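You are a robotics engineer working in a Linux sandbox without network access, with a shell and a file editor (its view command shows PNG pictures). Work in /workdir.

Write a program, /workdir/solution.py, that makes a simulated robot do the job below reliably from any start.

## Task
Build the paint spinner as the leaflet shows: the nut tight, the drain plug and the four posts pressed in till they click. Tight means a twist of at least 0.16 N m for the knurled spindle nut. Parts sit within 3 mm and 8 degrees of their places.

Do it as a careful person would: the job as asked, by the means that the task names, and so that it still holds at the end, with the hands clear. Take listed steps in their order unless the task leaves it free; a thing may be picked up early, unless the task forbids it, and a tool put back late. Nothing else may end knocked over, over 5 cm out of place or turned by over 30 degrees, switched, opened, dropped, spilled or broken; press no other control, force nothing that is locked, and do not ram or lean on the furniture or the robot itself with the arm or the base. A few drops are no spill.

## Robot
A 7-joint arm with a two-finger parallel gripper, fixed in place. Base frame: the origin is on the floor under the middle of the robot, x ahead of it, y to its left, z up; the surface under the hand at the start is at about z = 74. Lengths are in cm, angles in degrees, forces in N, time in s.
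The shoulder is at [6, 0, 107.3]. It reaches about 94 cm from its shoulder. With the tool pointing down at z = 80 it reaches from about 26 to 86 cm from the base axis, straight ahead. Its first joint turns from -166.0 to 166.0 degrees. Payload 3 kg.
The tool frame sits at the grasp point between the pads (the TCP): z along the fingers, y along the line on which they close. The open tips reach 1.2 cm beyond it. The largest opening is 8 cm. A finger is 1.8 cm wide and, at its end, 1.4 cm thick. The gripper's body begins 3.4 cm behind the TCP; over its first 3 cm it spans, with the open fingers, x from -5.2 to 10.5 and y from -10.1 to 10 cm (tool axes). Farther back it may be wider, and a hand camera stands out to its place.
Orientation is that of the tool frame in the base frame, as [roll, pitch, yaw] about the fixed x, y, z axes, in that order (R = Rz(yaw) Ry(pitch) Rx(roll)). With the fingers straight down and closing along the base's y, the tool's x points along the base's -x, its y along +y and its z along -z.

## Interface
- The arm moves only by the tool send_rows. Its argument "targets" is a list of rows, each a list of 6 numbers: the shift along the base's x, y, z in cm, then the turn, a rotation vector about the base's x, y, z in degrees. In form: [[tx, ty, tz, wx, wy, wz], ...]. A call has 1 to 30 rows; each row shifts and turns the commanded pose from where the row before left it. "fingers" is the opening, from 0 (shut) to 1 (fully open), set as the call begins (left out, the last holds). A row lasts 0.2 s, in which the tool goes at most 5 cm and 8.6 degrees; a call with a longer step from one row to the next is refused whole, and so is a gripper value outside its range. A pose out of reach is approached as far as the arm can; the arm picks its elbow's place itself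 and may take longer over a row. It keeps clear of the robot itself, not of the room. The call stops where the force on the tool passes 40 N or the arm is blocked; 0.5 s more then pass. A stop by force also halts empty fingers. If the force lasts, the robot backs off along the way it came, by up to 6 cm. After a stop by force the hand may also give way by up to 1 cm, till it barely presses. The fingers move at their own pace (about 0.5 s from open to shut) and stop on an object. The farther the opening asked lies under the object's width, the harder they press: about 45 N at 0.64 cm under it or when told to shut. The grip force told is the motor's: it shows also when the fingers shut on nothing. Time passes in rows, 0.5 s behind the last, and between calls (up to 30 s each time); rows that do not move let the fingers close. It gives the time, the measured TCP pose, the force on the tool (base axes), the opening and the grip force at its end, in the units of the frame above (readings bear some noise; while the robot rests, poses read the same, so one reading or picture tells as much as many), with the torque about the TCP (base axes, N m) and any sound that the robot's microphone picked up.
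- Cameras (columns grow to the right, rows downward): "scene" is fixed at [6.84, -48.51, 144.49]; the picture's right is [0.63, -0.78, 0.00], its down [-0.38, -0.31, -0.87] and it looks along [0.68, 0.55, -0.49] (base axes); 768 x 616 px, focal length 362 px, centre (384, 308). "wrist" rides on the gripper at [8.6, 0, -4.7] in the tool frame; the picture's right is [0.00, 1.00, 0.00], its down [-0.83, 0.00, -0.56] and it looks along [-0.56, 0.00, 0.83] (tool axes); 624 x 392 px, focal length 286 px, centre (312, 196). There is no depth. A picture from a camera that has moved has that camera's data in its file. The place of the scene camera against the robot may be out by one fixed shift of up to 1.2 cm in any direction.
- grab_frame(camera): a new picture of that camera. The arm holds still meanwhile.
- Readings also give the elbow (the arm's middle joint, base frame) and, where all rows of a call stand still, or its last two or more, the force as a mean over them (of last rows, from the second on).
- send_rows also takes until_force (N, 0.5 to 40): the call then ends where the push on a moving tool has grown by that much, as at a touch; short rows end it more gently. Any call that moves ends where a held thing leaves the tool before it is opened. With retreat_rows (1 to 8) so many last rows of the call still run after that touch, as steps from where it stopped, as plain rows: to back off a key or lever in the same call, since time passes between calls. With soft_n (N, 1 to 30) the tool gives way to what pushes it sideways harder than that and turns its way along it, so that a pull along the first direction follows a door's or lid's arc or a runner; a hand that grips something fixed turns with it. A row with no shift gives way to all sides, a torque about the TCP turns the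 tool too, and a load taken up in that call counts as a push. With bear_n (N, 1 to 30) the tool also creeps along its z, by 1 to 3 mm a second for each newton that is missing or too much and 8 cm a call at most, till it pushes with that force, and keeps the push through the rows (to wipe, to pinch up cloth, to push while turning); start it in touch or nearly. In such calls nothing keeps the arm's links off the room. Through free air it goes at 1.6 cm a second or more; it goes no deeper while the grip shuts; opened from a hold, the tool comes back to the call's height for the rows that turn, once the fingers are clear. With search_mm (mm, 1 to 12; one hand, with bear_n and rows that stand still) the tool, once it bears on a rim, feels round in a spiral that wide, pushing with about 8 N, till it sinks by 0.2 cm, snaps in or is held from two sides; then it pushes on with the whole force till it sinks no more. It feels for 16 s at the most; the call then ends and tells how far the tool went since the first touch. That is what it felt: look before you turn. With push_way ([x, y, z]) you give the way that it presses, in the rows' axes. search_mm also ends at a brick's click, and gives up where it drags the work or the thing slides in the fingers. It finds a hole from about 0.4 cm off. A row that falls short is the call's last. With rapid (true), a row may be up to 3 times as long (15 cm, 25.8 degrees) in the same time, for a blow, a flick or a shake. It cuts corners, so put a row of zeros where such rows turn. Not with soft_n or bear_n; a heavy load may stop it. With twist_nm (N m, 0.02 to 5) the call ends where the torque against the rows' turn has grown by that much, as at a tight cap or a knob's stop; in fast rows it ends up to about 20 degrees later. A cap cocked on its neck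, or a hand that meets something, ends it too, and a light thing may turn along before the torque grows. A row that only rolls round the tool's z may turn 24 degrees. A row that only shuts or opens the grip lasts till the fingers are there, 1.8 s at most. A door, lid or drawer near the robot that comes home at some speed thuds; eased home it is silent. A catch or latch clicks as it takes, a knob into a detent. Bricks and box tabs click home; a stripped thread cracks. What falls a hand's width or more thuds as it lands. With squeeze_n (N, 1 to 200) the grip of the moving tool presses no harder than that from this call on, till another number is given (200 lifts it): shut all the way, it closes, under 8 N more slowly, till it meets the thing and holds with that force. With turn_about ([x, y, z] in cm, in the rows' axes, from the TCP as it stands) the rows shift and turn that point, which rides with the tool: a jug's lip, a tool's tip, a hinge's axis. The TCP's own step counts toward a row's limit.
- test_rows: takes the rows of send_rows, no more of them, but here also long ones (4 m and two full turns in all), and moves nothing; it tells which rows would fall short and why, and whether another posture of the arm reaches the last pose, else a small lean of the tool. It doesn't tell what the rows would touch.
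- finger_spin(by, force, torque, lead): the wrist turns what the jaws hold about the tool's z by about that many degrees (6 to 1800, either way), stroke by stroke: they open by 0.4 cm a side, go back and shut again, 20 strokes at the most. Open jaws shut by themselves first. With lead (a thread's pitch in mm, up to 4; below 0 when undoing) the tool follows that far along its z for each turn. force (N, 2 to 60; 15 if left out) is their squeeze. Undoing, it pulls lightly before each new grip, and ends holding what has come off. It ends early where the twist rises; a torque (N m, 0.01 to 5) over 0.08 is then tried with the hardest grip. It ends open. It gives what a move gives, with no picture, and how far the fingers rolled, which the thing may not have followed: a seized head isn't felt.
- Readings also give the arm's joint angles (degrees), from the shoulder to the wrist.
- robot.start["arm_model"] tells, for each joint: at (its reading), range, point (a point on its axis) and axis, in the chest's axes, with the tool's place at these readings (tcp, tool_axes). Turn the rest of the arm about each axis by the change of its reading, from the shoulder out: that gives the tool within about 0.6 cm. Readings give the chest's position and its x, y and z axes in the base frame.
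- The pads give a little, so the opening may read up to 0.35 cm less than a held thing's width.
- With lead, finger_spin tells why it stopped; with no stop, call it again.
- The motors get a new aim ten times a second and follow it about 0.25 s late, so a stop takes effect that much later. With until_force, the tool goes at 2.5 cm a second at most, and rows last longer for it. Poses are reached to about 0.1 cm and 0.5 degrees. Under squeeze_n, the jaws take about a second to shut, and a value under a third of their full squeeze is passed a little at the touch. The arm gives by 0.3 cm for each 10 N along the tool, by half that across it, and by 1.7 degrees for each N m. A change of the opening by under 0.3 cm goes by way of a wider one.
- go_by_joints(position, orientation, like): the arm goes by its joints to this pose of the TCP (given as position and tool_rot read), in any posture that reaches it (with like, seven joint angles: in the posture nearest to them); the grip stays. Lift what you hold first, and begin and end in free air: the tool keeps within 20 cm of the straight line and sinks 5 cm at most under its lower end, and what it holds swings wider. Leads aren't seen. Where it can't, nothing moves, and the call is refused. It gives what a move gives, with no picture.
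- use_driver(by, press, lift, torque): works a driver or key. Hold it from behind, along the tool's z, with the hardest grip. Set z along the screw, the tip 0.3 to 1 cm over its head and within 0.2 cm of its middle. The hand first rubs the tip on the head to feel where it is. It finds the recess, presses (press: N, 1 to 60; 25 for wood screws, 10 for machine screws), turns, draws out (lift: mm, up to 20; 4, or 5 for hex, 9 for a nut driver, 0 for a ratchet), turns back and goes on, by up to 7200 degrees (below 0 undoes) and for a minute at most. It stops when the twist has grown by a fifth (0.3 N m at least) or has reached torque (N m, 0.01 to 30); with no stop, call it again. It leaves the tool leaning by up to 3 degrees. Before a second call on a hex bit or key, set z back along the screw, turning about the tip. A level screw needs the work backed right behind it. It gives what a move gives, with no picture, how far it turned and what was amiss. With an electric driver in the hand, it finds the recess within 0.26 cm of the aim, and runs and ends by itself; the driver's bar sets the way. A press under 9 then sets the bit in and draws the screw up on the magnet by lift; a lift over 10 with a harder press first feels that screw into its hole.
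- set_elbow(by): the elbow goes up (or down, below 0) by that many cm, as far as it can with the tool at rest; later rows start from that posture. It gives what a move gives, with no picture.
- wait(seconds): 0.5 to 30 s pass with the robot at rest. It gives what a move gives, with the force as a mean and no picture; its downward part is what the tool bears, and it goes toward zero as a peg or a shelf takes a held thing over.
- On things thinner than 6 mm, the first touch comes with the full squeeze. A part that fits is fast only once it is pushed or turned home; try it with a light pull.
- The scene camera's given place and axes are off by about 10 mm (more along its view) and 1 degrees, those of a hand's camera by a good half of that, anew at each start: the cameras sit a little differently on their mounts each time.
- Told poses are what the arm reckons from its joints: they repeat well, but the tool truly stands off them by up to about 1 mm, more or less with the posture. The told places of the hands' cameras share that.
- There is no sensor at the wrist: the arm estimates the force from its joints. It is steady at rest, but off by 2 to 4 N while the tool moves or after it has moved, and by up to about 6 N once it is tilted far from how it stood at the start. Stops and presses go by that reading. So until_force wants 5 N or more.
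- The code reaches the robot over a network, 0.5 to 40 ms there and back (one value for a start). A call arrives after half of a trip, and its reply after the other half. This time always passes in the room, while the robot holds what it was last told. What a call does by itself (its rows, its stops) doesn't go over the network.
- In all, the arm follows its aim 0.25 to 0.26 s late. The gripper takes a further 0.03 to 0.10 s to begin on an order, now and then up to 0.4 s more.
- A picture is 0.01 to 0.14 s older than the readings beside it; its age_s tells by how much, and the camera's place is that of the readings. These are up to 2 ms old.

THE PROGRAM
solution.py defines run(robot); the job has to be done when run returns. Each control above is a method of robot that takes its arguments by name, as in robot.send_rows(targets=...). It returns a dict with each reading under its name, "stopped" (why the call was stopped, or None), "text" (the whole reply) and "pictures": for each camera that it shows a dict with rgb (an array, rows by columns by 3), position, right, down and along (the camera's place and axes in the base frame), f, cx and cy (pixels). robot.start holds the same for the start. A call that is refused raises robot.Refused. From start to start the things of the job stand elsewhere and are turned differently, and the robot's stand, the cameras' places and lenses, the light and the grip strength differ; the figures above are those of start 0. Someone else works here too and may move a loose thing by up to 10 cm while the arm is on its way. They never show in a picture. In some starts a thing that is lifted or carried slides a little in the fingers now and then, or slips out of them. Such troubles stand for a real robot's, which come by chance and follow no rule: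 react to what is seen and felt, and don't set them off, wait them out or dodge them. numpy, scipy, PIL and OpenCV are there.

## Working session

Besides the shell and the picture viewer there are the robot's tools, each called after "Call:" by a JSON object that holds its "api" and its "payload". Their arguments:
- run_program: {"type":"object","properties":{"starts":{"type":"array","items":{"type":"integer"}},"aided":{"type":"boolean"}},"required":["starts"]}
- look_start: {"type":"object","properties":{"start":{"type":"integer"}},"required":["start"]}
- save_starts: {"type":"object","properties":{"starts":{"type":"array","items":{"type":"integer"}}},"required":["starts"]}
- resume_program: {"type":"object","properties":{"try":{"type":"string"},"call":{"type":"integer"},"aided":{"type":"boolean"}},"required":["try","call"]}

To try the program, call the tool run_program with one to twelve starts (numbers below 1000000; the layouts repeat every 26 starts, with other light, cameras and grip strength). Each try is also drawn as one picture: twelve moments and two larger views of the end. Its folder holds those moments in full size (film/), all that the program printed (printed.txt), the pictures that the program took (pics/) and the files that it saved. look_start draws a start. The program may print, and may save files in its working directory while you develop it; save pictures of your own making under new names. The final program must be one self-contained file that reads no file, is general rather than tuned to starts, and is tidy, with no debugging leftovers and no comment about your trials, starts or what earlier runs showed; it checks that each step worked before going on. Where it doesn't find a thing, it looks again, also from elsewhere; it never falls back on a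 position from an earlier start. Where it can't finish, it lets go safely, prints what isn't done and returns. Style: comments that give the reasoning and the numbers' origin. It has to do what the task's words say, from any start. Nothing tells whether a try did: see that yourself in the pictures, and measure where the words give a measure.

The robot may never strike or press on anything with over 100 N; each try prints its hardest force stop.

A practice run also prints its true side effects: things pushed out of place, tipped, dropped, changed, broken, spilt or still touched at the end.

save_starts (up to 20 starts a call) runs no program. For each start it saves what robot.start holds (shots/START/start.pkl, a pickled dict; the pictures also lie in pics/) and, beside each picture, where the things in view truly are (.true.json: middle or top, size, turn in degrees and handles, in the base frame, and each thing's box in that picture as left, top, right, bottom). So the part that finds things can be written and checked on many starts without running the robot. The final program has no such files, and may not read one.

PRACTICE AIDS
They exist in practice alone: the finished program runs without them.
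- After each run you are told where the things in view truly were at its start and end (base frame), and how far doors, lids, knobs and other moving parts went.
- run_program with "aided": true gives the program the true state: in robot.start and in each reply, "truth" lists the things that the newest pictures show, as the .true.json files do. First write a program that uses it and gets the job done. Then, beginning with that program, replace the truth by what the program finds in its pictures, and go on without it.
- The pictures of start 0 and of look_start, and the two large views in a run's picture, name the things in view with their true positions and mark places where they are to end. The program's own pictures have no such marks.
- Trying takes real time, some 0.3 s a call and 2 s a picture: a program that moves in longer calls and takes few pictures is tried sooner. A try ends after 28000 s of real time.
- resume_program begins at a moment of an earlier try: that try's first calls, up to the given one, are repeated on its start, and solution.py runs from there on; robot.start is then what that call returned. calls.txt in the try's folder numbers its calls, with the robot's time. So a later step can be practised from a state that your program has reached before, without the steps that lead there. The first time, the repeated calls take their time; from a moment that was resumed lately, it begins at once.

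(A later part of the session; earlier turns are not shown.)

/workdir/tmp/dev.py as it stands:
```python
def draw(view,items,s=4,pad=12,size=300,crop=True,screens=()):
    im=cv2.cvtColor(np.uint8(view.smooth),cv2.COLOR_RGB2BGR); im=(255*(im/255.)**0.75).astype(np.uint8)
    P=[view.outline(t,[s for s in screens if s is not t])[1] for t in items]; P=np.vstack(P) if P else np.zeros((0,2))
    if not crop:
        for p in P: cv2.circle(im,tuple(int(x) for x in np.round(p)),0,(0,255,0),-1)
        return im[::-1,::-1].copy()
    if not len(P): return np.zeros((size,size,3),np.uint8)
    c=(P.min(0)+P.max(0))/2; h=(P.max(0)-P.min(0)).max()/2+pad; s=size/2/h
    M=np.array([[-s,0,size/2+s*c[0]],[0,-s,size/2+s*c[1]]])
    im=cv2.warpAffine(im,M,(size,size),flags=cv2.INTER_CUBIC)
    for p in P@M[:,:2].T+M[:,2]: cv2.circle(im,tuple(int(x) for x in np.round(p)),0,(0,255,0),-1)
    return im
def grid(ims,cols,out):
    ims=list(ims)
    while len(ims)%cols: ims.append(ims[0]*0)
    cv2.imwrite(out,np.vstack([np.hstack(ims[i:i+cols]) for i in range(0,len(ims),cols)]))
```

```bash
cd /workdir && awk '$1>=566 && $1<=590 || $1>=620 && $1<=660' runs/081_start431/io.txt | cut -c1-235; awk '$1>=432 && $1<=440' runs/081_start428/io.txt | cut -c1-235
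```

```text
566 send_r {'targets': ([13.53, 6.88, 8.0, 0.0, 0.0, 11.11], 13)} -> 964.1 [63.79, 16.28, 89.59] [179.9, 0.1, -168.9] F [-0.8, -0.3, 0.0] T [-0.19, 0.01, 0.15] w 2.64 22.3 j [16, 22, 0, 116, 0, 42, 4]  
567 send_r {'targets': ([10.28, 6.8, 3.0, 0.0, 0.0, 8.89], 9)} -> 966.4 [73.98, 23.09, 92.59] [-180.0, 0.0, -160.4] F [-0.6, -0.2, -0.5] T [-0.11, 0.14, -0.02] w 2.64 22.1 j [17, 39, 2, 84, -1, 58, 0]  
568 send_r {'targets': ([0.0, -0.0, -0.25, 0.0, 0.0, 0.0], 1)} -> 967.1 [74.01, 23.03, 92.36] [180.0, 0.0, -159.9] F [-0.8, 0.0, -1.0] T [0.0, -0.19, 0.03] w 2.64 22.6 j [17, 39, 2, 84, -1, 58, -1]  
570 send_r {'targets': ([0.0, 0.0, -1.4, 0.0, 0.0, 0.0], 5), 'until_force': 6} -> 968.8 [74.03, 23.05, 90.89] [180.0, 0.0, -159.9] F [2.0, 1.9, -1.8] T [-0.35, 0.13, 0.13] w 2.64 22.6 j [17, 40, 2, 84, -1, 56, -1]  
571 send_r {'targets': ([0.0, 0.0, -1.2, 0.0, 0.0, 0.0], 7), 'until_force': 6} -> 970.5 [74.08, 23.08, 90.66] [180.0, 0.2, -159.9] F [0.5, 1.3, -0.4] T [-0.26, 0.27, 0.19] w 2.64 22.5 j [17, 40, 2, 84, -1, 55, -1] stopped in row 6: the
572 send_r {'targets': ([-0.12, -0.0, 0.3, -0.07, 0.19, -0.1], 2), 'until_force': 6} -> 971.5 [74.07, 23.07, 90.7] [180.0, 0.3, -159.9] F [-0.1, 1.2, 1.1] T [-0.35, 0.06, 0.14] w 2.64 22.9 j [17, 40, 2, 84, -1, 55, -1] stopped in row 2
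573 send_r {'targets': ([-0.11, 0.01, -1.05, -0.1, 0.28, -0.1], 6), 'until_force': 6} -> 972.9 [74.04, 23.06, 90.65] [-179.8, -0.1, -159.9] F [0.4, 0.8, 0.2] T [-0.23, 0.03, 0.23] w 2.64 22.4 j [17, 40, 2, 84, -2, 56, -1] stopped in ro
574 send_r {'targets': ([0.03, -0.22, 0.3, 0.22, -0.03, -0.1], 2), 'until_force': 6} -> 973.9 [74.04, 23.06, 90.66] [-179.9, -0.1, -159.9] F [0.1, 1.3, 0.3] T [-0.19, 0.13, 0.06] w 2.64 22.5 j [17, 40, 2, 84, -1, 56, -1] stopped in row
575 send_r {'targets': ([0.03, -0.22, -1.01, 0.13, -0.06, -0.1], 6), 'until_force': 6} -> 975.2 [74.04, 23.06, 90.65] [180.0, -0.1, -160.4] F [-0.4, 1.3, 0.7] T [-0.15, 0.12, 0.13] w 2.64 22.5 j [17, 40, 2, 84, -1, 56, 0] stopped in ro
576 send_r {'targets': ([0.12, 0.08, 0.3, 0.03, -0.09, 0.4], 2), 'until_force': 6} -> 976.1 [74.08, 23.08, 90.81] [-180.0, -0.2, -159.9] F [-2.9, -1.5, -1.1] T [-0.19, -0.02, -0.02] w 2.64 22.5 j [17, 40, 2, 84, -1, 56, -1]  
577 send_r {'targets': ([0.05, 0.03, 0.08, 0.0, 0.0, 0.0], 1)} -> 976.9 [74.11, 23.11, 91.02] [-179.9, -0.2, -159.9] F [-3.0, -1.2, -1.1] T [-0.3, 0.09, 0.13] w 2.64 22.3 j [17, 40, 2, 84, -1, 57, -1]  
578 send_r {'targets': ([0.0, 0.0, -1.3, 0.0, 0.0, 0.0], 7), 'until_force': 6} -> 978.2 [74.14, 23.11, 90.76] [-180.0, 0.0, -159.8] F [-0.7, 0.0, -0.8] T [-0.05, -0.06, 0.07] w 2.64 22.8 j [17, 40, 2, 84, -1, 56, -1] stopped in row 4: 
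579 send_r {'targets': ([-0.28, -0.15, 0.3, 0.0, 0.0, -0.2], 3), 'until_force': 6} -> 979.3 [73.95, 23.04, 90.99] [-180.0, 0.0, -159.8] F [2.2, 1.2, -2.5] T [-0.25, -0.02, 0.14] w 2.64 22.7 j [17, 40, 2, 84, -1, 56, -1]  
580 send_r {'targets': ([0.0, 0.0, -1.41, 0.0, 0.0, 0.0], 8), 'until_force': 6} -> 981.0 [73.99, 23.01, 90.66] [-180.0, 0.0, -159.9] F [0.8, 1.2, 0.4] T [-0.17, 0.15, 0.12] w 2.64 22.4 j [17, 40, 2, 84, -1, 56, -1] stopped in row 6: th
581 send_r {'targets': ([0.25, -0.13, 0.3, 0.0, 0.0, -0.1], 3), 'until_force': 6} -> 982.1 [74.06, 22.97, 90.85] [179.9, -0.2, -159.8] F [-2.0, 3.1, -0.8] T [-0.02, 0.12, 0.05] w 2.64 22.6 j [17, 40, 2, 84, -1, 56, -1]  
582 send_r {'targets': ([0.11, -0.06, 0.07, 0.0, 0.0, 0.0], 1)} -> 982.9 [74.07, 22.97, 90.86] [179.8, -0.4, -159.8] F [-3.9, 4.2, -2.8] T [-0.02, 0.3, 0.12] w 2.64 22.9 j [17, 40, 2, 84, -1, 57, -1]  
583 send_r {'targets': ([0.1, -0.06, 0.06, 0.0, 0.0, 0.0], 1)} -> 983.6 [74.11, 22.97, 90.87] [179.7, -0.4, -159.8] F [-5.0, 5.4, -2.8] T [-0.05, 0.27, 0.02] w 2.64 22.6 j [17, 40, 2, 84, -1, 57, -1]  
584 send_r {'targets': ([0.08, -0.06, 0.05, 0.0, 0.0, 0.0], 1)} -> 984.8 [74.5, 22.76, 91.64] [179.9, 0.2, -159.9] F [0.4, 0.1, 6.7] T [0.04, 0.0, 0.04] w 0.36 2.9 j [17, 40, 2, 83, -1, 57, -1] stopped in row 1: the held thing left the
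585 send_r {'targets': ([-0.16, 0.07, -0.41, 0.0, 0.0, 0.0], 1)} -> 985.6 [74.47, 22.73, 91.33] [179.9, 0.2, -159.9] F [-0.4, 1.2, -0.2] T [-0.36, 0.0, -0.05] w 0.0 25.6 j [17, 40, 2, 83, -1, 57, -1] stopped in row 1: the held thing le
586 send_r {'targets': ([-0.14, 0.09, -0.22, 0.0, 0.0, 0.0], 1)} -> 986.4 [74.39, 22.78, 91.11] [179.9, 0.2, -159.8] F [-1.0, 0.6, -0.5] T [-0.16, 0.12, 0.2] w 0.0 25.3 j [17, 40, 2, 84, -1, 56, -1]  
587 send_r {'targets': ([0.0, 0.0, -1.31, 0.0, 0.0, 0.0], 7), 'until_force': 6} -> 988.7 [74.36, 22.76, 90.11] [179.9, 0.2, -159.9] F [-0.7, 0.3, 0.6] T [-0.03, 0.0, 0.07] w 0.0 25.5 j [17, 41, 2, 84, -1, 55, -1] stopped in row 7: the 
588 send_r {'targets': ([0.0, 0.0, 0.0, 0.0, 0.0, 0.0], 4)} -> 990.0 [74.37, 22.76, 90.11] [179.9, 0.2, -159.9] F [-0.2, 0.3, -0.1] T [-0.03, 0.02, 0.07] w 0.0 26.2 j [17, 41, 2, 84, -1, 55, -1]  
589 send_r {'targets': ([0.0, 0.0, 1.0, 0.0, 0.0, 0.0], 1)} -> 990.8 [74.34, 22.76, 91.02] [179.9, 0.2, -159.9] F [0.5, 0.3, 0.5] T [0.03, 0.24, -0.02] w 0.0 26.3 j [17, 40, 2, 84, -1, 56, -1]  
590 send_r {'targets': ([-0.58, -1.13, 8.83, -9.06, 7.04, 58.26], 10), 'fingers': 1.0} -> 993.3 [73.77, 21.65, 99.92] [-180.0, -10.2, -101.1] F [-0.1, -0.2, 0.8] T [-0.01, 0.03, 0.12] w 8.01 0.1 j [14, 37, 9, 75, -14, 74, -53]  
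620 send_r {'targets': ([0.0, 0.0, 0.0, 0.0, 0.0, 0.0], 2), 'fingers': 0.5774999999999991} -> 1040.5 [74.78, 18.27, 94.85] [-180.0, 5.0, -90.1] F [-0.3, 0.3, -0.2] T [-0.01, 0.12, 0.1] w 4.59 0.0 j [14, 35, 0, 86, 6, 57, -79]  
621 send_r {'targets': ([0.0, 0.0, -6.4, 0.0, 0.0, 0.0], 13), 'until_force': 6} -> 1043.6 [74.76, 18.25, 88.44] [-180.0, 5.0, -90.1] F [1.2, 0.4, 0.0] T [-0.03, 0.31, 0.25] w 4.59 0.1 j [14, 40, 0, 88, 6, 51, -80]  
622 send_r {'targets': ([0.0, 0.0, -0.6, 0.0, 0.0, 0.0], 5), 'until_force': 6} -> 1045.3 [74.8, 18.24, 87.89] [-180.0, 5.0, -90.1] F [1.0, -0.9, 0.8] T [-0.07, 0.26, 0.06] w 4.59 0.1 j [14, 41, 0, 88, 6, 50, -80]  
623 send_r {'targets': ([0.0, 0.0, 0.0, 0.0, 0.0, 0.0], 6), 'fingers': 0.0, 'squeeze_n': 6} -> 1048.2 [74.74, 18.31, 87.83] [-180.0, 5.0, -90.1] F [1.3, -1.3, -0.6] T [-0.12, 0.32, 0.23] w 2.79 4.2 j [14, 40, 0, 88, 6, 50, -80]  
624 send_r {'targets': ([0.0, 0.0, 0.0, 0.0, 0.0, 0.0], 6), 'fingers': 0.0, 'squeeze_n': 27} -> 1050.0 [74.74, 18.31, 87.82] [-180.0, 5.0, -90.1] F [1.2, -1.3, -0.5] T [-0.1, 0.31, 0.25] w 2.73 25.0 j [14, 40, 0, 88, 6, 50, -80]  
625 send_r {'targets': ([0.0, 0.0, 2.0, 0.0, 0.0, 0.0], 7), 'until_force': 15} -> 1051.9 [74.76, 18.22, 89.91] [-180.0, 5.0, -90.1] F [0.8, 0.4, -1.2] T [-0.22, 0.21, 0.17] w 2.73 25.1 j [14, 39, 0, 88, 6, 52, -80]  
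626 send_r {'targets': ([0.0, 0.0, 0.68, 0.0, 0.0, 0.0], 1)} -> 1053.0 [74.74, 18.22, 90.58] [-180.0, 5.0, -90.1] F [-0.1, -0.1, -0.4] T [-0.02, 0.0, 0.05] w 2.73 25.1 j [14, 38, 0, 88, 6, 53, -79]  
627 send_r {'targets': ([-0.67, 4.28, 2.0, -0.69, -0.42, -63.64], 10)} -> 1055.5 [74.08, 22.58, 92.54] [-179.6, 4.7, -153.3] F [-0.1, -0.5, -0.8] T [-0.21, 0.03, 0.19] w 2.73 24.9 j [29, 37, -13, 90, 10, 50, -14]  
628 go_by_ {} -> 1056.6 [74.07, 22.54, 92.5] [-179.9, 4.9, -153.7] F [0.0, -0.5, -0.8] T [0.0, 0.07, 0.0] w 2.73 24.8 j [18, 36, 1, 90, 0, 49, -8]  
629 send_r {'targets': ([-0.08, 0.43, 0.0, 0.22, -0.24, -6.36], 1)} -> 1057.3 [73.96, 23.0, 92.46] [180.0, 4.9, -160.1] F [0.0, 0.3, -0.2] T [-0.23, 0.02, 0.11] w 2.73 25.0 j [19, 36, -1, 90, 1, 49, -2]  
630 send_r {'targets': ([0.0, -0.0, -0.18, 0.0, 0.0, -0.0], 1)} -> 1058.1 [73.97, 23.02, 92.33] [180.0, 4.9, -160.0] F [0.4, 0.5, -0.7] T [-0.24, 0.04, 0.11] w 2.73 25.4 j [19, 36, -1, 90, 1, 49, -2]  
632 send_r {'targets': ([0.0, 0.0, -1.4, 0.0, 0.0, 0.0], 5), 'until_force': 6} -> 1059.8 [74.05, 23.02, 90.88] [180.0, 4.9, -160.0] F [0.2, 0.1, -1.2] T [-0.1, 0.0, -0.04] w 2.73 24.7 j [19, 37, -1, 90, 1, 48, -2]  
633 send_r {'targets': ([0.0, 0.0, -1.2, 0.0, 0.0, 0.0], 7), 'until_force': 6} -> 1061.3 [74.05, 23.02, 90.39] [180.0, 4.9, -160.0] F [-0.4, -0.2, -0.7] T [0.03, 0.04, 0.19] w 2.73 24.7 j [19, 38, -1, 90, 1, 47, -2] stopped in row 5: t
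634 send_r {'targets': ([-0.13, 0.05, 0.3, 0.03, -0.09, -0.0], 2), 'until_force': 6} -> 1062.2 [73.89, 23.05, 90.69] [180.0, 4.9, -160.0] F [0.1, 0.5, -0.7] T [-0.01, 0.08, 0.08] w 2.73 25.3 j [19, 37, -1, 90, 1, 48, -2]  
635 send_r {'targets': ([0.0, 0.0, -0.97, 0.0, 0.0, 0.0], 5), 'until_force': 6} -> 1063.5 [73.9, 23.03, 90.27] [180.0, 4.9, -160.0] F [-1.0, 0.5, -0.7] T [-0.16, 0.11, 0.18] w 2.73 24.8 j [19, 38, -1, 90, 1, 47, -2] stopped in row 4: t
636 send_r {'targets': ([0.13, -0.2, 0.3, 0.03, -0.09, -0.0], 2), 'until_force': 6} -> 1064.5 [74.06, 22.87, 90.59] [180.0, 4.9, -160.0] F [-0.4, -0.4, -1.1] T [0.0, 0.0, 0.19] w 2.73 24.2 j [19, 38, -1, 90, 1, 48, -2]  
637 send_r {'targets': ([0.0, 0.0, -0.85, 0.0, 0.0, 0.0], 5), 'until_force': 6} -> 1066.0 [74.06, 22.88, 90.37] [180.0, 4.9, -160.0] F [-0.8, -0.3, 0.7] T [-0.08, 0.07, 0.13] w 2.73 24.5 j [19, 38, -1, 90, 1, 47, -2] stopped in row 5: 
638 send_r {'targets': ([0.07, 0.24, 0.3, 0.03, -0.09, -0.0], 2), 'until_force': 6} -> 1066.9 [74.14, 23.05, 90.7] [179.8, 5.4, -160.0] F [0.3, 0.3, -0.1] T [-0.13, 0.25, 0.05] w 2.73 24.6 j [19, 37, 0, 90, 1, 47, -2]  
639 send_r {'targets': ([0.0, 0.0, -0.95, 0.0, 0.0, 0.0], 5), 'until_force': 6} -> 1068.4 [74.12, 23.02, 90.37] [179.8, 5.4, -160.0] F [0.0, 0.7, 1.3] T [-0.18, 0.07, 0.28] w 2.73 25.9 j [19, 38, 0, 90, 1, 47, -2] stopped in row 5: the
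640 send_r {'targets': ([-0.3, -0.07, 0.3, -0.32, 0.31, -0.02], 3), 'until_force': 6} -> 1069.5 [73.8, 22.97, 90.69] [180.0, 4.9, -160.0] F [0.1, 0.9, -1.2] T [-0.08, 0.11, 0.02] w 2.73 25.2 j [19, 37, -1, 91, 1, 47, -2]  
641 send_r {'targets': ([0.0, 0.0, -0.95, 0.0, 0.0, 0.0], 5), 'until_force': 6} -> 1071.0 [73.79, 23.01, 89.65] [180.0, 4.9, -160.0] F [0.6, 0.1, 0.2] T [-0.11, 0.06, 0.12] w 2.73 24.6 j [19, 38, 0, 91, 1, 46, -2]  
642 send_r {'targets': ([0.0, 0.0, 0.0, 0.0, 0.0, 0.0], 2), 'fingers': 0.45375} -> 1072.2 [73.82, 23.0, 89.78] [-180.0, 4.8, -160.0] F [0.5, 0.2, 1.2] T [-0.11, 0.09, 0.14] w 3.63 0.2 j [19, 38, 0, 91, 1, 46, -2]  
643 send_r {'targets': ([0.0, 0.0, 3.0, 0.0, 0.0, 0.0], 2)} -> 1073.2 [73.78, 22.99, 92.71] [-180.0, 4.8, -160.0] F [-0.5, 0.4, -0.8] T [-0.23, 0.03, 0.15] w 3.63 0.0 j [19, 36, 0, 90, 0, 50, -2]  
644 send_r {'targets': ([0.24, 0.06, 7.09, -10.77, 11.88, 43.17], 8), 'fingers': 1.0} -> 1075.3 [74.05, 23.08, 99.82] [-179.7, -9.9, -116.3] F [0.0, -0.6, 0.0] T [-0.07, 0.1, 0.25] w 7.98 0.1 j [18, 40, 4, 69, -10, 78, -40]  
646 send_r {'targets': ([0.0, -0.01, 0.0, 2.77, -1.45, -64.3], 10), 'fingers': 1.0} -> 1078.0 [73.99, 23.09, 99.78] [179.8, -7.7, 179.3] F [-0.5, -0.7, -0.2] T [-0.07, 0.14, 0.06] w 7.98 0.1 j [20, 40, -2, 69, 4, 78, 17]  
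647 send_r {'targets': ([0.0, -0.01, 0.0, 0.09, 2.42, -25.66], 4), 'fingers': 1.0} -> 1079.3 [74.03, 23.08, 99.83] [-179.6, -10.0, 153.7] F [-0.1, 0.1, -0.3] T [-0.18, 0.08, 0.24] w 7.98 0.1 j [20, 41, -5, 68, 10, 79, 40]  
649 send_r {'targets': ([-0.01, 0.0, -4.28, 3.28, -9.59, 63.84], 10), 'fingers': 1.0} -> 1085.5 [74.06, 23.04, 95.45] [177.8, -1.4, -142.1] F [-0.1, -0.1, -0.1] T [0.09, 0.3, 0.11] w 7.98 0.1 j [15, 38, 4, 80, -1, 64, -19]  
650 send_r {'targets': ([-0.0, 0.0, -1.9, -0.69, -2.84, 25.7], 4), 'fingers': 1.0} -> 1086.9 [74.05, 23.1, 93.52] [-179.9, -0.3, -116.3] F [0.1, 0.6, -0.5] T [-0.09, 0.21, 0.17] w 7.98 0.1 j [13, 38, 8, 83, -6, 59, -42]  
651 send_r {'targets': ([0.0, -0.0, -0.48, 0.0, 0.0, -0.0], 1)} -> 1087.6 [74.07, 23.1, 93.13] [-179.9, -0.3, -116.3] F [-0.8, 0.9, -0.2] T [-0.28, 0.01, 0.15] w 7.98 0.0 j [13, 39, 8, 83, -6, 59, -42]  
652 send_r {'targets': ([0.0, 0.0, 0.0, 0.0, 0.0, 0.0], 2), 'fingers': 0.52125} -> 1089.6 [74.06, 23.1, 93.1] [-179.9, -0.3, -116.3] F [-1.0, 0.8, -0.3] T [-0.27, -0.12, 0.12] w 4.17 0.0 j [13, 39, 8, 83, -6, 59, -42]  
653 send_r {'targets': ([0.0, 0.0, -3.4, 0.0, 0.0, 0.0], 7), 'until_force': 6} -> 1091.5 [74.05, 23.12, 89.6] [-179.9, -0.3, -116.3] F [0.0, 0.5, -0.1] T [-0.15, 0.02, 0.13] w 4.17 0.1 j [13, 41, 7, 84, -6, 55, -42]  
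654 send_r {'targets': ([0.0, 0.0, -0.6, 0.0, 0.0, 0.0], 5), 'until_force': 6} -> 1093.0 [74.02, 23.12, 89.0] [-179.9, -0.3, -116.3] F [-0.3, 0.4, 0.0] T [-0.1, 0.09, 0.18] w 4.17 0.0 j [13, 42, 7, 84, -6, 55, -42]  
655 send_r {'targets': ([0.02, -0.08, 0.09, 0.0, 0.0, 0.0], 1)} -> 1093.7 [74.1, 23.05, 89.14] [-179.9, -0.3, -116.3] F [-0.4, 0.3, -0.5] T [-0.03, 0.01, 0.2] w 4.17 0.1 j [13, 42, 7, 84, -6, 55, -42]  
656 finger {'by': 720, 'force': 27, 'torque': 0.24, 'lead': 1.25} -> 1142.9 [73.98, 23.04, 89.2] [-179.8, -0.3, -116.6] F [-0.6, 0.7, -1.0] T [-0.19, 0.09, 0.18] w 4.17 0.1 j [10, 42, 12, 84, -10, 55, -39]  
657 send_r {'targets': ([0.0, 0.0, 0.0, 0.0, 0.0, 0.0], 2), 'fingers': 0.52125} -> 1143.8 [73.98, 23.04, 89.2] [-179.8, -0.3, -116.6] F [-0.8, 1.0, -1.3] T [-0.25, 0.1, 0.2] w 4.17 0.0 j [10, 42, 12, 84, -10, 55, -39]  
658 send_r {'targets': ([0.08, -0.05, 0.55, 0.36, 0.05, 0.27], 2), 'until_force': 6} -> 1144.7 [74.04, 22.98, 89.71] [-179.8, -0.3, -116.6] F [-0.5, 1.0, -1.7] T [-0.06, 0.08, 0.08] w 4.17 0.1 j [10, 42, 12, 84, -10, 55, -39]  
659 send_r {'targets': ([0.0, 0.0, -0.6, 0.0, 0.0, 0.0], 5), 'until_force': 6} -> 1146.3 [74.07, 22.97, 89.15] [-179.8, -0.3, -116.6] F [-1.5, 0.7, -0.4] T [-0.22, 0.08, 0.2] w 4.17 0.0 j [10, 42, 12, 84, -10, 55, -39]  
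660 finger {'by': 720, 'force': 27, 'torque': 0.24, 'lead': 1.25} -> 1195.0 [74.05, 23.01, 89.1] [179.6, -0.4, -116.5] F [0.4, 0.5, -1.7] T [-0.19, 0.2, 0.17] w 4.17 0.1 j [8, 42, 13, 84, -11, 56, -39]  
432 send_r {'targets': ([0.95, 1.5, -0.04, 20.09, 28.11, -55.28], 10), 'fingers': 1.0} -> 712.7 [78.44, -1.98, 82.78] [150.7, 4.8, 176.4] F [0.2, -1.2, -2.0] T [0.34, 0.01, -0.21] w 7.98 0.0 j [-8, 49, 2, 83, 37, 52, -29]  
433 send_r {'targets': ([0.91, 1.54, -0.04, 15.56, 39.53, -49.55], 10), 'fingers': 1.0} -> 715.2 [79.37, -0.48, 82.73] [158.8, -35.1, 121.7] F [-0.1, -1.3, -0.4] T [0.35, -0.07, -0.02] w 7.98 0.1 j [-7, 56, -2, 72, 47, 67, 32]  
434 send_r {'targets': ([0.36, 0.63, 0.98, 4.9, 18.66, -17.69], 4), 'fingers': 1.0} -> 716.5 [79.77, 0.09, 83.79] [-179.7, -45.0, 89.5] F [-0.1, -2.3, -1.8] T [0.45, 0.08, -0.07] w 7.98 0.0 j [-8, 58, -3, 67, 50, 73, 57]  
435 send_r {'targets': ([0.0, 0.0, -1.0, -0.0, -0.0, 0.0], 1)} -> 717.2 [79.77, 0.11, 82.78] [-179.8, -45.0, 89.7] F [-0.3, -1.9, -0.8] T [0.37, 0.04, -0.02] w 7.98 0.0 j [-8, 59, -3, 67, 50, 73, 57]  
437 send_r {'targets': ([0.0, 0.0, 0.0, 0.0, 0.0, 0.0], 2), 'fingers': 0.40625000000000144} -> 718.4 [79.75, 0.14, 82.77] [-179.8, -45.0, 89.7] F [0.1, -1.2, -1.5] T [0.38, 0.12, 0.03] w 3.29 0.0 j [-8, 59, -3, 67, 50, 72, 57]  
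438 send_r {'targets': ([0.0, 0.0, -6.4, 0.0, 0.0, 0.0], 13), 'until_force': 6} -> 720.0 [79.86, 0.11, 81.38] [-179.6, -45.1, 89.6] F [0.5, -0.9, -0.6] T [0.38, 0.16, 0.1] w 3.29 0.8 j [-8, 61, -3, 65, 50, 72, 57] stopped in row 6: the
439 send_r {'targets': ([-0.09, 0.04, -5.1, -0.1, -0.28, 0.12], 11), 'until_force': 9} -> 721.3 [79.73, -0.04, 80.94] [-179.6, -45.1, 89.6] F [0.5, -2.8, -0.2] T [0.3, 0.15, 0.02] w 3.29 0.0 j [-8, 61, -3, 65, 50, 72, 56] stopped in ro
440 send_r {'targets': ([0.0, 0.0, 3.0, 0.0, 0.0, 0.0], 2)} -> 722.4 [79.71, 0.14, 83.96] [-180.0, -45.1, 89.9] F [0.8, -0.8, -3.0] T [0.42, 0.0, 0.0] w 3.29 0.1 j [-8, 58, -3, 68, 50, 73, 57]  
```

```bash
cd /workdir && ls runs/081_start431/pics | tr '\n' ' ' | cut -c1-3000 | tail -c 1500; echo; tail -30 runs/081_start431/out.txt | cut -c1-200; grep -n "^ *1[0-4][0-9][0-9] \(!!!\|tighten\|mount\)" runs/081_start431/out.txt | cut -c1-200; cat tmp/data.py; grep -n -i "heard\|snap\|click\|thud\|crack" runs/081_start431/io.txt | cut -c1-20,200-400 | head -20
```

```text
ist.png 173_wrist.json 173_wrist.png 199_wrist.json 199_wrist.png 202_wrist.json 202_wrist.png 204_wrist.json 204_wrist.png 215_wrist.json 215_wrist.png 235_wrist.json 235_wrist.png 244_wrist.json 244_wrist.png 247_wrist.json 247_wrist.png 251_wrist.json 251_wrist.png 255_wrist.json 255_wrist.png 258_wrist.json 258_wrist.png 289_wrist.json 289_wrist.png 293_wrist.json 293_wrist.png 296_wrist.json 296_wrist.png 301_wrist.json 301_wrist.png 321_wrist.json 321_wrist.png 324_wrist.json 324_wrist.png 328_wrist.json 328_wrist.png 341_wrist.json 341_wrist.png 349_wrist.json 349_wrist.png 352_wrist.json 352_wrist.png 355_wrist.json 355_wrist.png 368_wrist.json 368_wrist.png 375_wrist.json 375_wrist.png 379_wrist.json 379_wrist.png 384_wrist.json 384_wrist.png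 398_wrist.json 398_wrist.png 405_wrist.json 405_wrist.png 408_wrist.json 408_wrist.png 412_wrist.json 412_wrist.png 427_wrist.json 427_wrist.png 434_wrist.json 434_wrist.png 438_wrist.json 438_wrist.png 441_wrist.json 441_wrist.png 443_wrist.json 443_wrist.png 445_wrist.json 445_wrist.png 448_wrist.json 448_wrist.png 461_wrist.json 461_wrist.png 467_wrist.json 467_wrist.png 470_wrist.json 470_wrist.png 475_wrist.json 475_wrist.png 488_wrist.json 488_wrist.png 490_wrist.json 490_wrist.png 493_wrist.json 493_wrist.png 496_wrist.json 496_wrist.png 498_wrist.json 498_wrist.png 501_wrist.json 501_wrist.png 504_wrist.json 504_wrist.png 507_wrist.json 507_wrist.png 509_wrist.json 509_wrist.png 512_wrist.json 512_wrist.png 523_wrist.js

1312   twist 0.00
1316   twist -0.04
1320   twist -0.02
1324   twist 0.02
1324 !!! Setback: the nut does not get tight. 
1332 tighten
1340   ~ finger_spin [74.02, 23.01, 89.25] F [1.1, 1.5, -0.3] w 4.17  720.0 
1344   ~ finger_spin [74.05, 22.98, 89.2] F [0.9, 0.9, -1.0] w 4.17  720.0 
1348   ~ finger_spin [74.08, 23.04, 89.2] F [0.6, 1.6, 0.0] w 4.17  720.0 
1352   ~ finger_spin [74.06, 23.0, 89.17] F [0.5, 1.0, -1.0] w 4.17  720.0 
1356   twist -0.03
1360   twist 0.00
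1364   twist -0.02
1368   twist 0.00
1372   twist -0.06
1376   ~ finger_spin [74.09, 22.98, 89.19] F [0.7, 1.0, -0.8] w 4.17  720.0 
1380   twist -0.02
1384   twist 0.00
1388   twist -0.03
1392   twist -0.06
1396   twist 0.00
1400   ~ finger_spin [74.08, 22.96, 89.36] F [1.0, 1.6, 0.1] w 4.17  720.0 
1404   twist -0.08
1408   twist -0.06
1412   twist 0.00
1416   twist 0.00
1420   twist 0.00
1420 !!! Setback: the nut does not get tight. 
1422 !!! Not done: red post not in place, red post not in place, yellow post not in place, yellow post not in place, nut not tight. 
1422 END clock 4598.5 cpu 158 pictures 139
215:1034 !!! Setback: the nut does not get tight. 
216:1042 tighten
238:1130 !!! Setback: the nut does not get tight. 
239:1138 tighten
261:1227 !!! Setback: the nut does not get tight. 
262:1235 tighten
284:1324 !!! Setback: the nut does not get tight. 
285:1332 tighten
307:1420 !!! Setback: the nut does not get tight. 
308:1422 !!! Not done: red post not in place, red post not in place, yellow post not in place, yellow post not in place, nut not tight. 
import glob,json,pickle,time,sys,os
for _f in sorted(glob.glob('/workdir/src/*.py')): exec(compile(open(_f).read(),_f,'exec'))
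exec(open('/workdir/tmp/dev.py').read())
np.set_printoptions(precision=2,suppress=True,linewidth=200)
KIND={'splash bowl':'bowl','spacer sleeve':'sleeve','ball bearing':'bearing','paint shield':'shield','spinner hub':'hub','wide washer':'washer','red spinner arm':'red arm','yellow spinner arm':'yellow arm','drain plug':'plug','red canvas post':'red post','yellow canvas post':'yellow post','knurled spindle nut':'nut','cast spinner foot':'foot','leaflet':'leaflet'}
def picture(f):
    j=json.load(open(f[:-4]+'.json')); j['rgb']=cv2.imread(f)[...,::-1].copy(); return j
def load_run(d):
    L=json.load(open(d+'/log.json')); fs=sorted(glob.glob(d+'/pics/*_wrist.png'))[1:]
    assert len(fs)==len(L),(len(fs),len(L))
    lens=Lens(); views=[]; T={}
    for l,f in zip(L,fs):
        v=View(picture(f),lens,l['opening']); v.tag=l['tag']; v.truth=l['truth']; views.append(v)
        for t in l['truth']:
            T.setdefault((t['name'],tuple(np.round(t['centre'][:2])) if 'post' in t['name'] else 0),t)
    T=[dict(t,kind=KIND[t['name']]) for t in T.values()]
    return views,lens,T
RUNS=sorted(glob.glob('/workdir/runs/016_start*'),key=lambda d:int(d.split('start')[1]))
PAL={0:(255,0,255),BARE:(60,80,110),WOOD:(150,200,255),GREY:(200,200,200),BLACK:(0,0,0),SLATE:(130,90,50),BLUE:(255,80,0),GREEN:(0,200,0),RED:(0,0,255),YELLOW:(0,255,255),KNOWN:(90,130,90)}
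def labels(c):
    im=np.zeros((*c.shape,3),np.uint8)
    for k,v in PAL.items(): im[c==k]=v
    return im
def crop(v,p,half,size=200,lab=False,things=()):
    im=labels(v.colours) if lab else cv2.cvtColor(np.uint8(255*(v.smooth/255)**.75),cv2.COLOR_RGB2BGR)
    p=np.array(p,float); c=v.pixels(p); s=size/2/(half*v.f/v.camera.into(p)[2]); M=np.array([[-s,0,size/2+s*c[0]],[0,-s,size/2+s*c[1]]])
    im=cv2.warpAffine(im,M,(size,size),flags=cv2.INTER_NEAREST if lab else cv2.INTER_CUBIC)
    for t in things:
        for q in v.outline(t,without(things,t))[1]@M[:,:2].T+M[:,2]: cv2.circle(im,tuple(int(x) for x in np.round(q)),0,(0,255,0),-1)
    return im
def load_det(n):
    d=[r for r in RUNS if r.endswith('start%d'%n)][0]; views,lens,T=load_run(d)
    val,lens.table_tint,th=pickle.load(open('tmp/det_%d.pkl'%n,'rb')); lens.set(val)
    for v in views: v.mask_fingers()
    return views,lens,T,[Thing(k,Pose(p,R)) for k,p,R in th]
class Rec: pass
def records(d,tag=None,ns=None):
    d=glob.glob('/workdir/runs/'+d)[0] if not d.startswith('/') else d
    fs=sorted(glob.glob(d+'/pics/*_wrist.png'),key=lambda f:int(os.path.basename(f).split('_')[0])); R=pickle.load(open(d+'/rec.pkl','rb'))
    for r,f in zip(R,fs[-len(R):]):
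        if tag and tag not in r['tags'] or ns and r['n'] not in ns: continue
        o=Rec(); o.__dict__.update(r); o.dir=d; lens=Lens(); lens.set(r['lens']); lens.table_tint=r['tint']; o.lens=lens
        o.view=View(picture(f),lens,r['opening']); o.tool=Pose(*r['tool'])
        for k in ('fixtures','built','loose','missing'): setattr(o,k,[Thing(a,Pose(p,R)) for a,p,R in r[k]])
        o.things=o.fixtures+o.built+o.loose
        if r['held']: o.grip=Pose(*r['grip']); o.held=Thing(r['held'],o.tool@o.grip.inverse())
        yield o
def job(r):
    j=Builder.__new__(Builder); j.fixtures,j.built,j.loose,j.missing=r.fixtures,r.built,r.loose,r.missing; j.held=None; j.shunned=[]; j.foot=r.built[0]; j.back=r.back
    j.arm=Rec(); j.arm.lens=r.lens; j.arm.aim=r.tool; j.table=pickle.load(open(r.dir+'/table.pkl','rb')); return j
def groups(d,tag,ns=None):
    G=[]
    for r in records(d,tag,ns):
        if G and r.n-G[-1][-1].n<6 and r.tags[:2]==G[-1][-1].tags[:2]: G[-1].append(r)
        else:
            if G: yield G[-1]
            G=[[r]]
    if G: yield G[-1]
229:278 send_r {'tar, 0.05, 0.12] w 1.5 23.3 j [24, 39, -2, 106, 3, 38, 19] stopped in row 3: it sank and bears again, or is held from two sides; the commanded pose is now the measured one snap
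```

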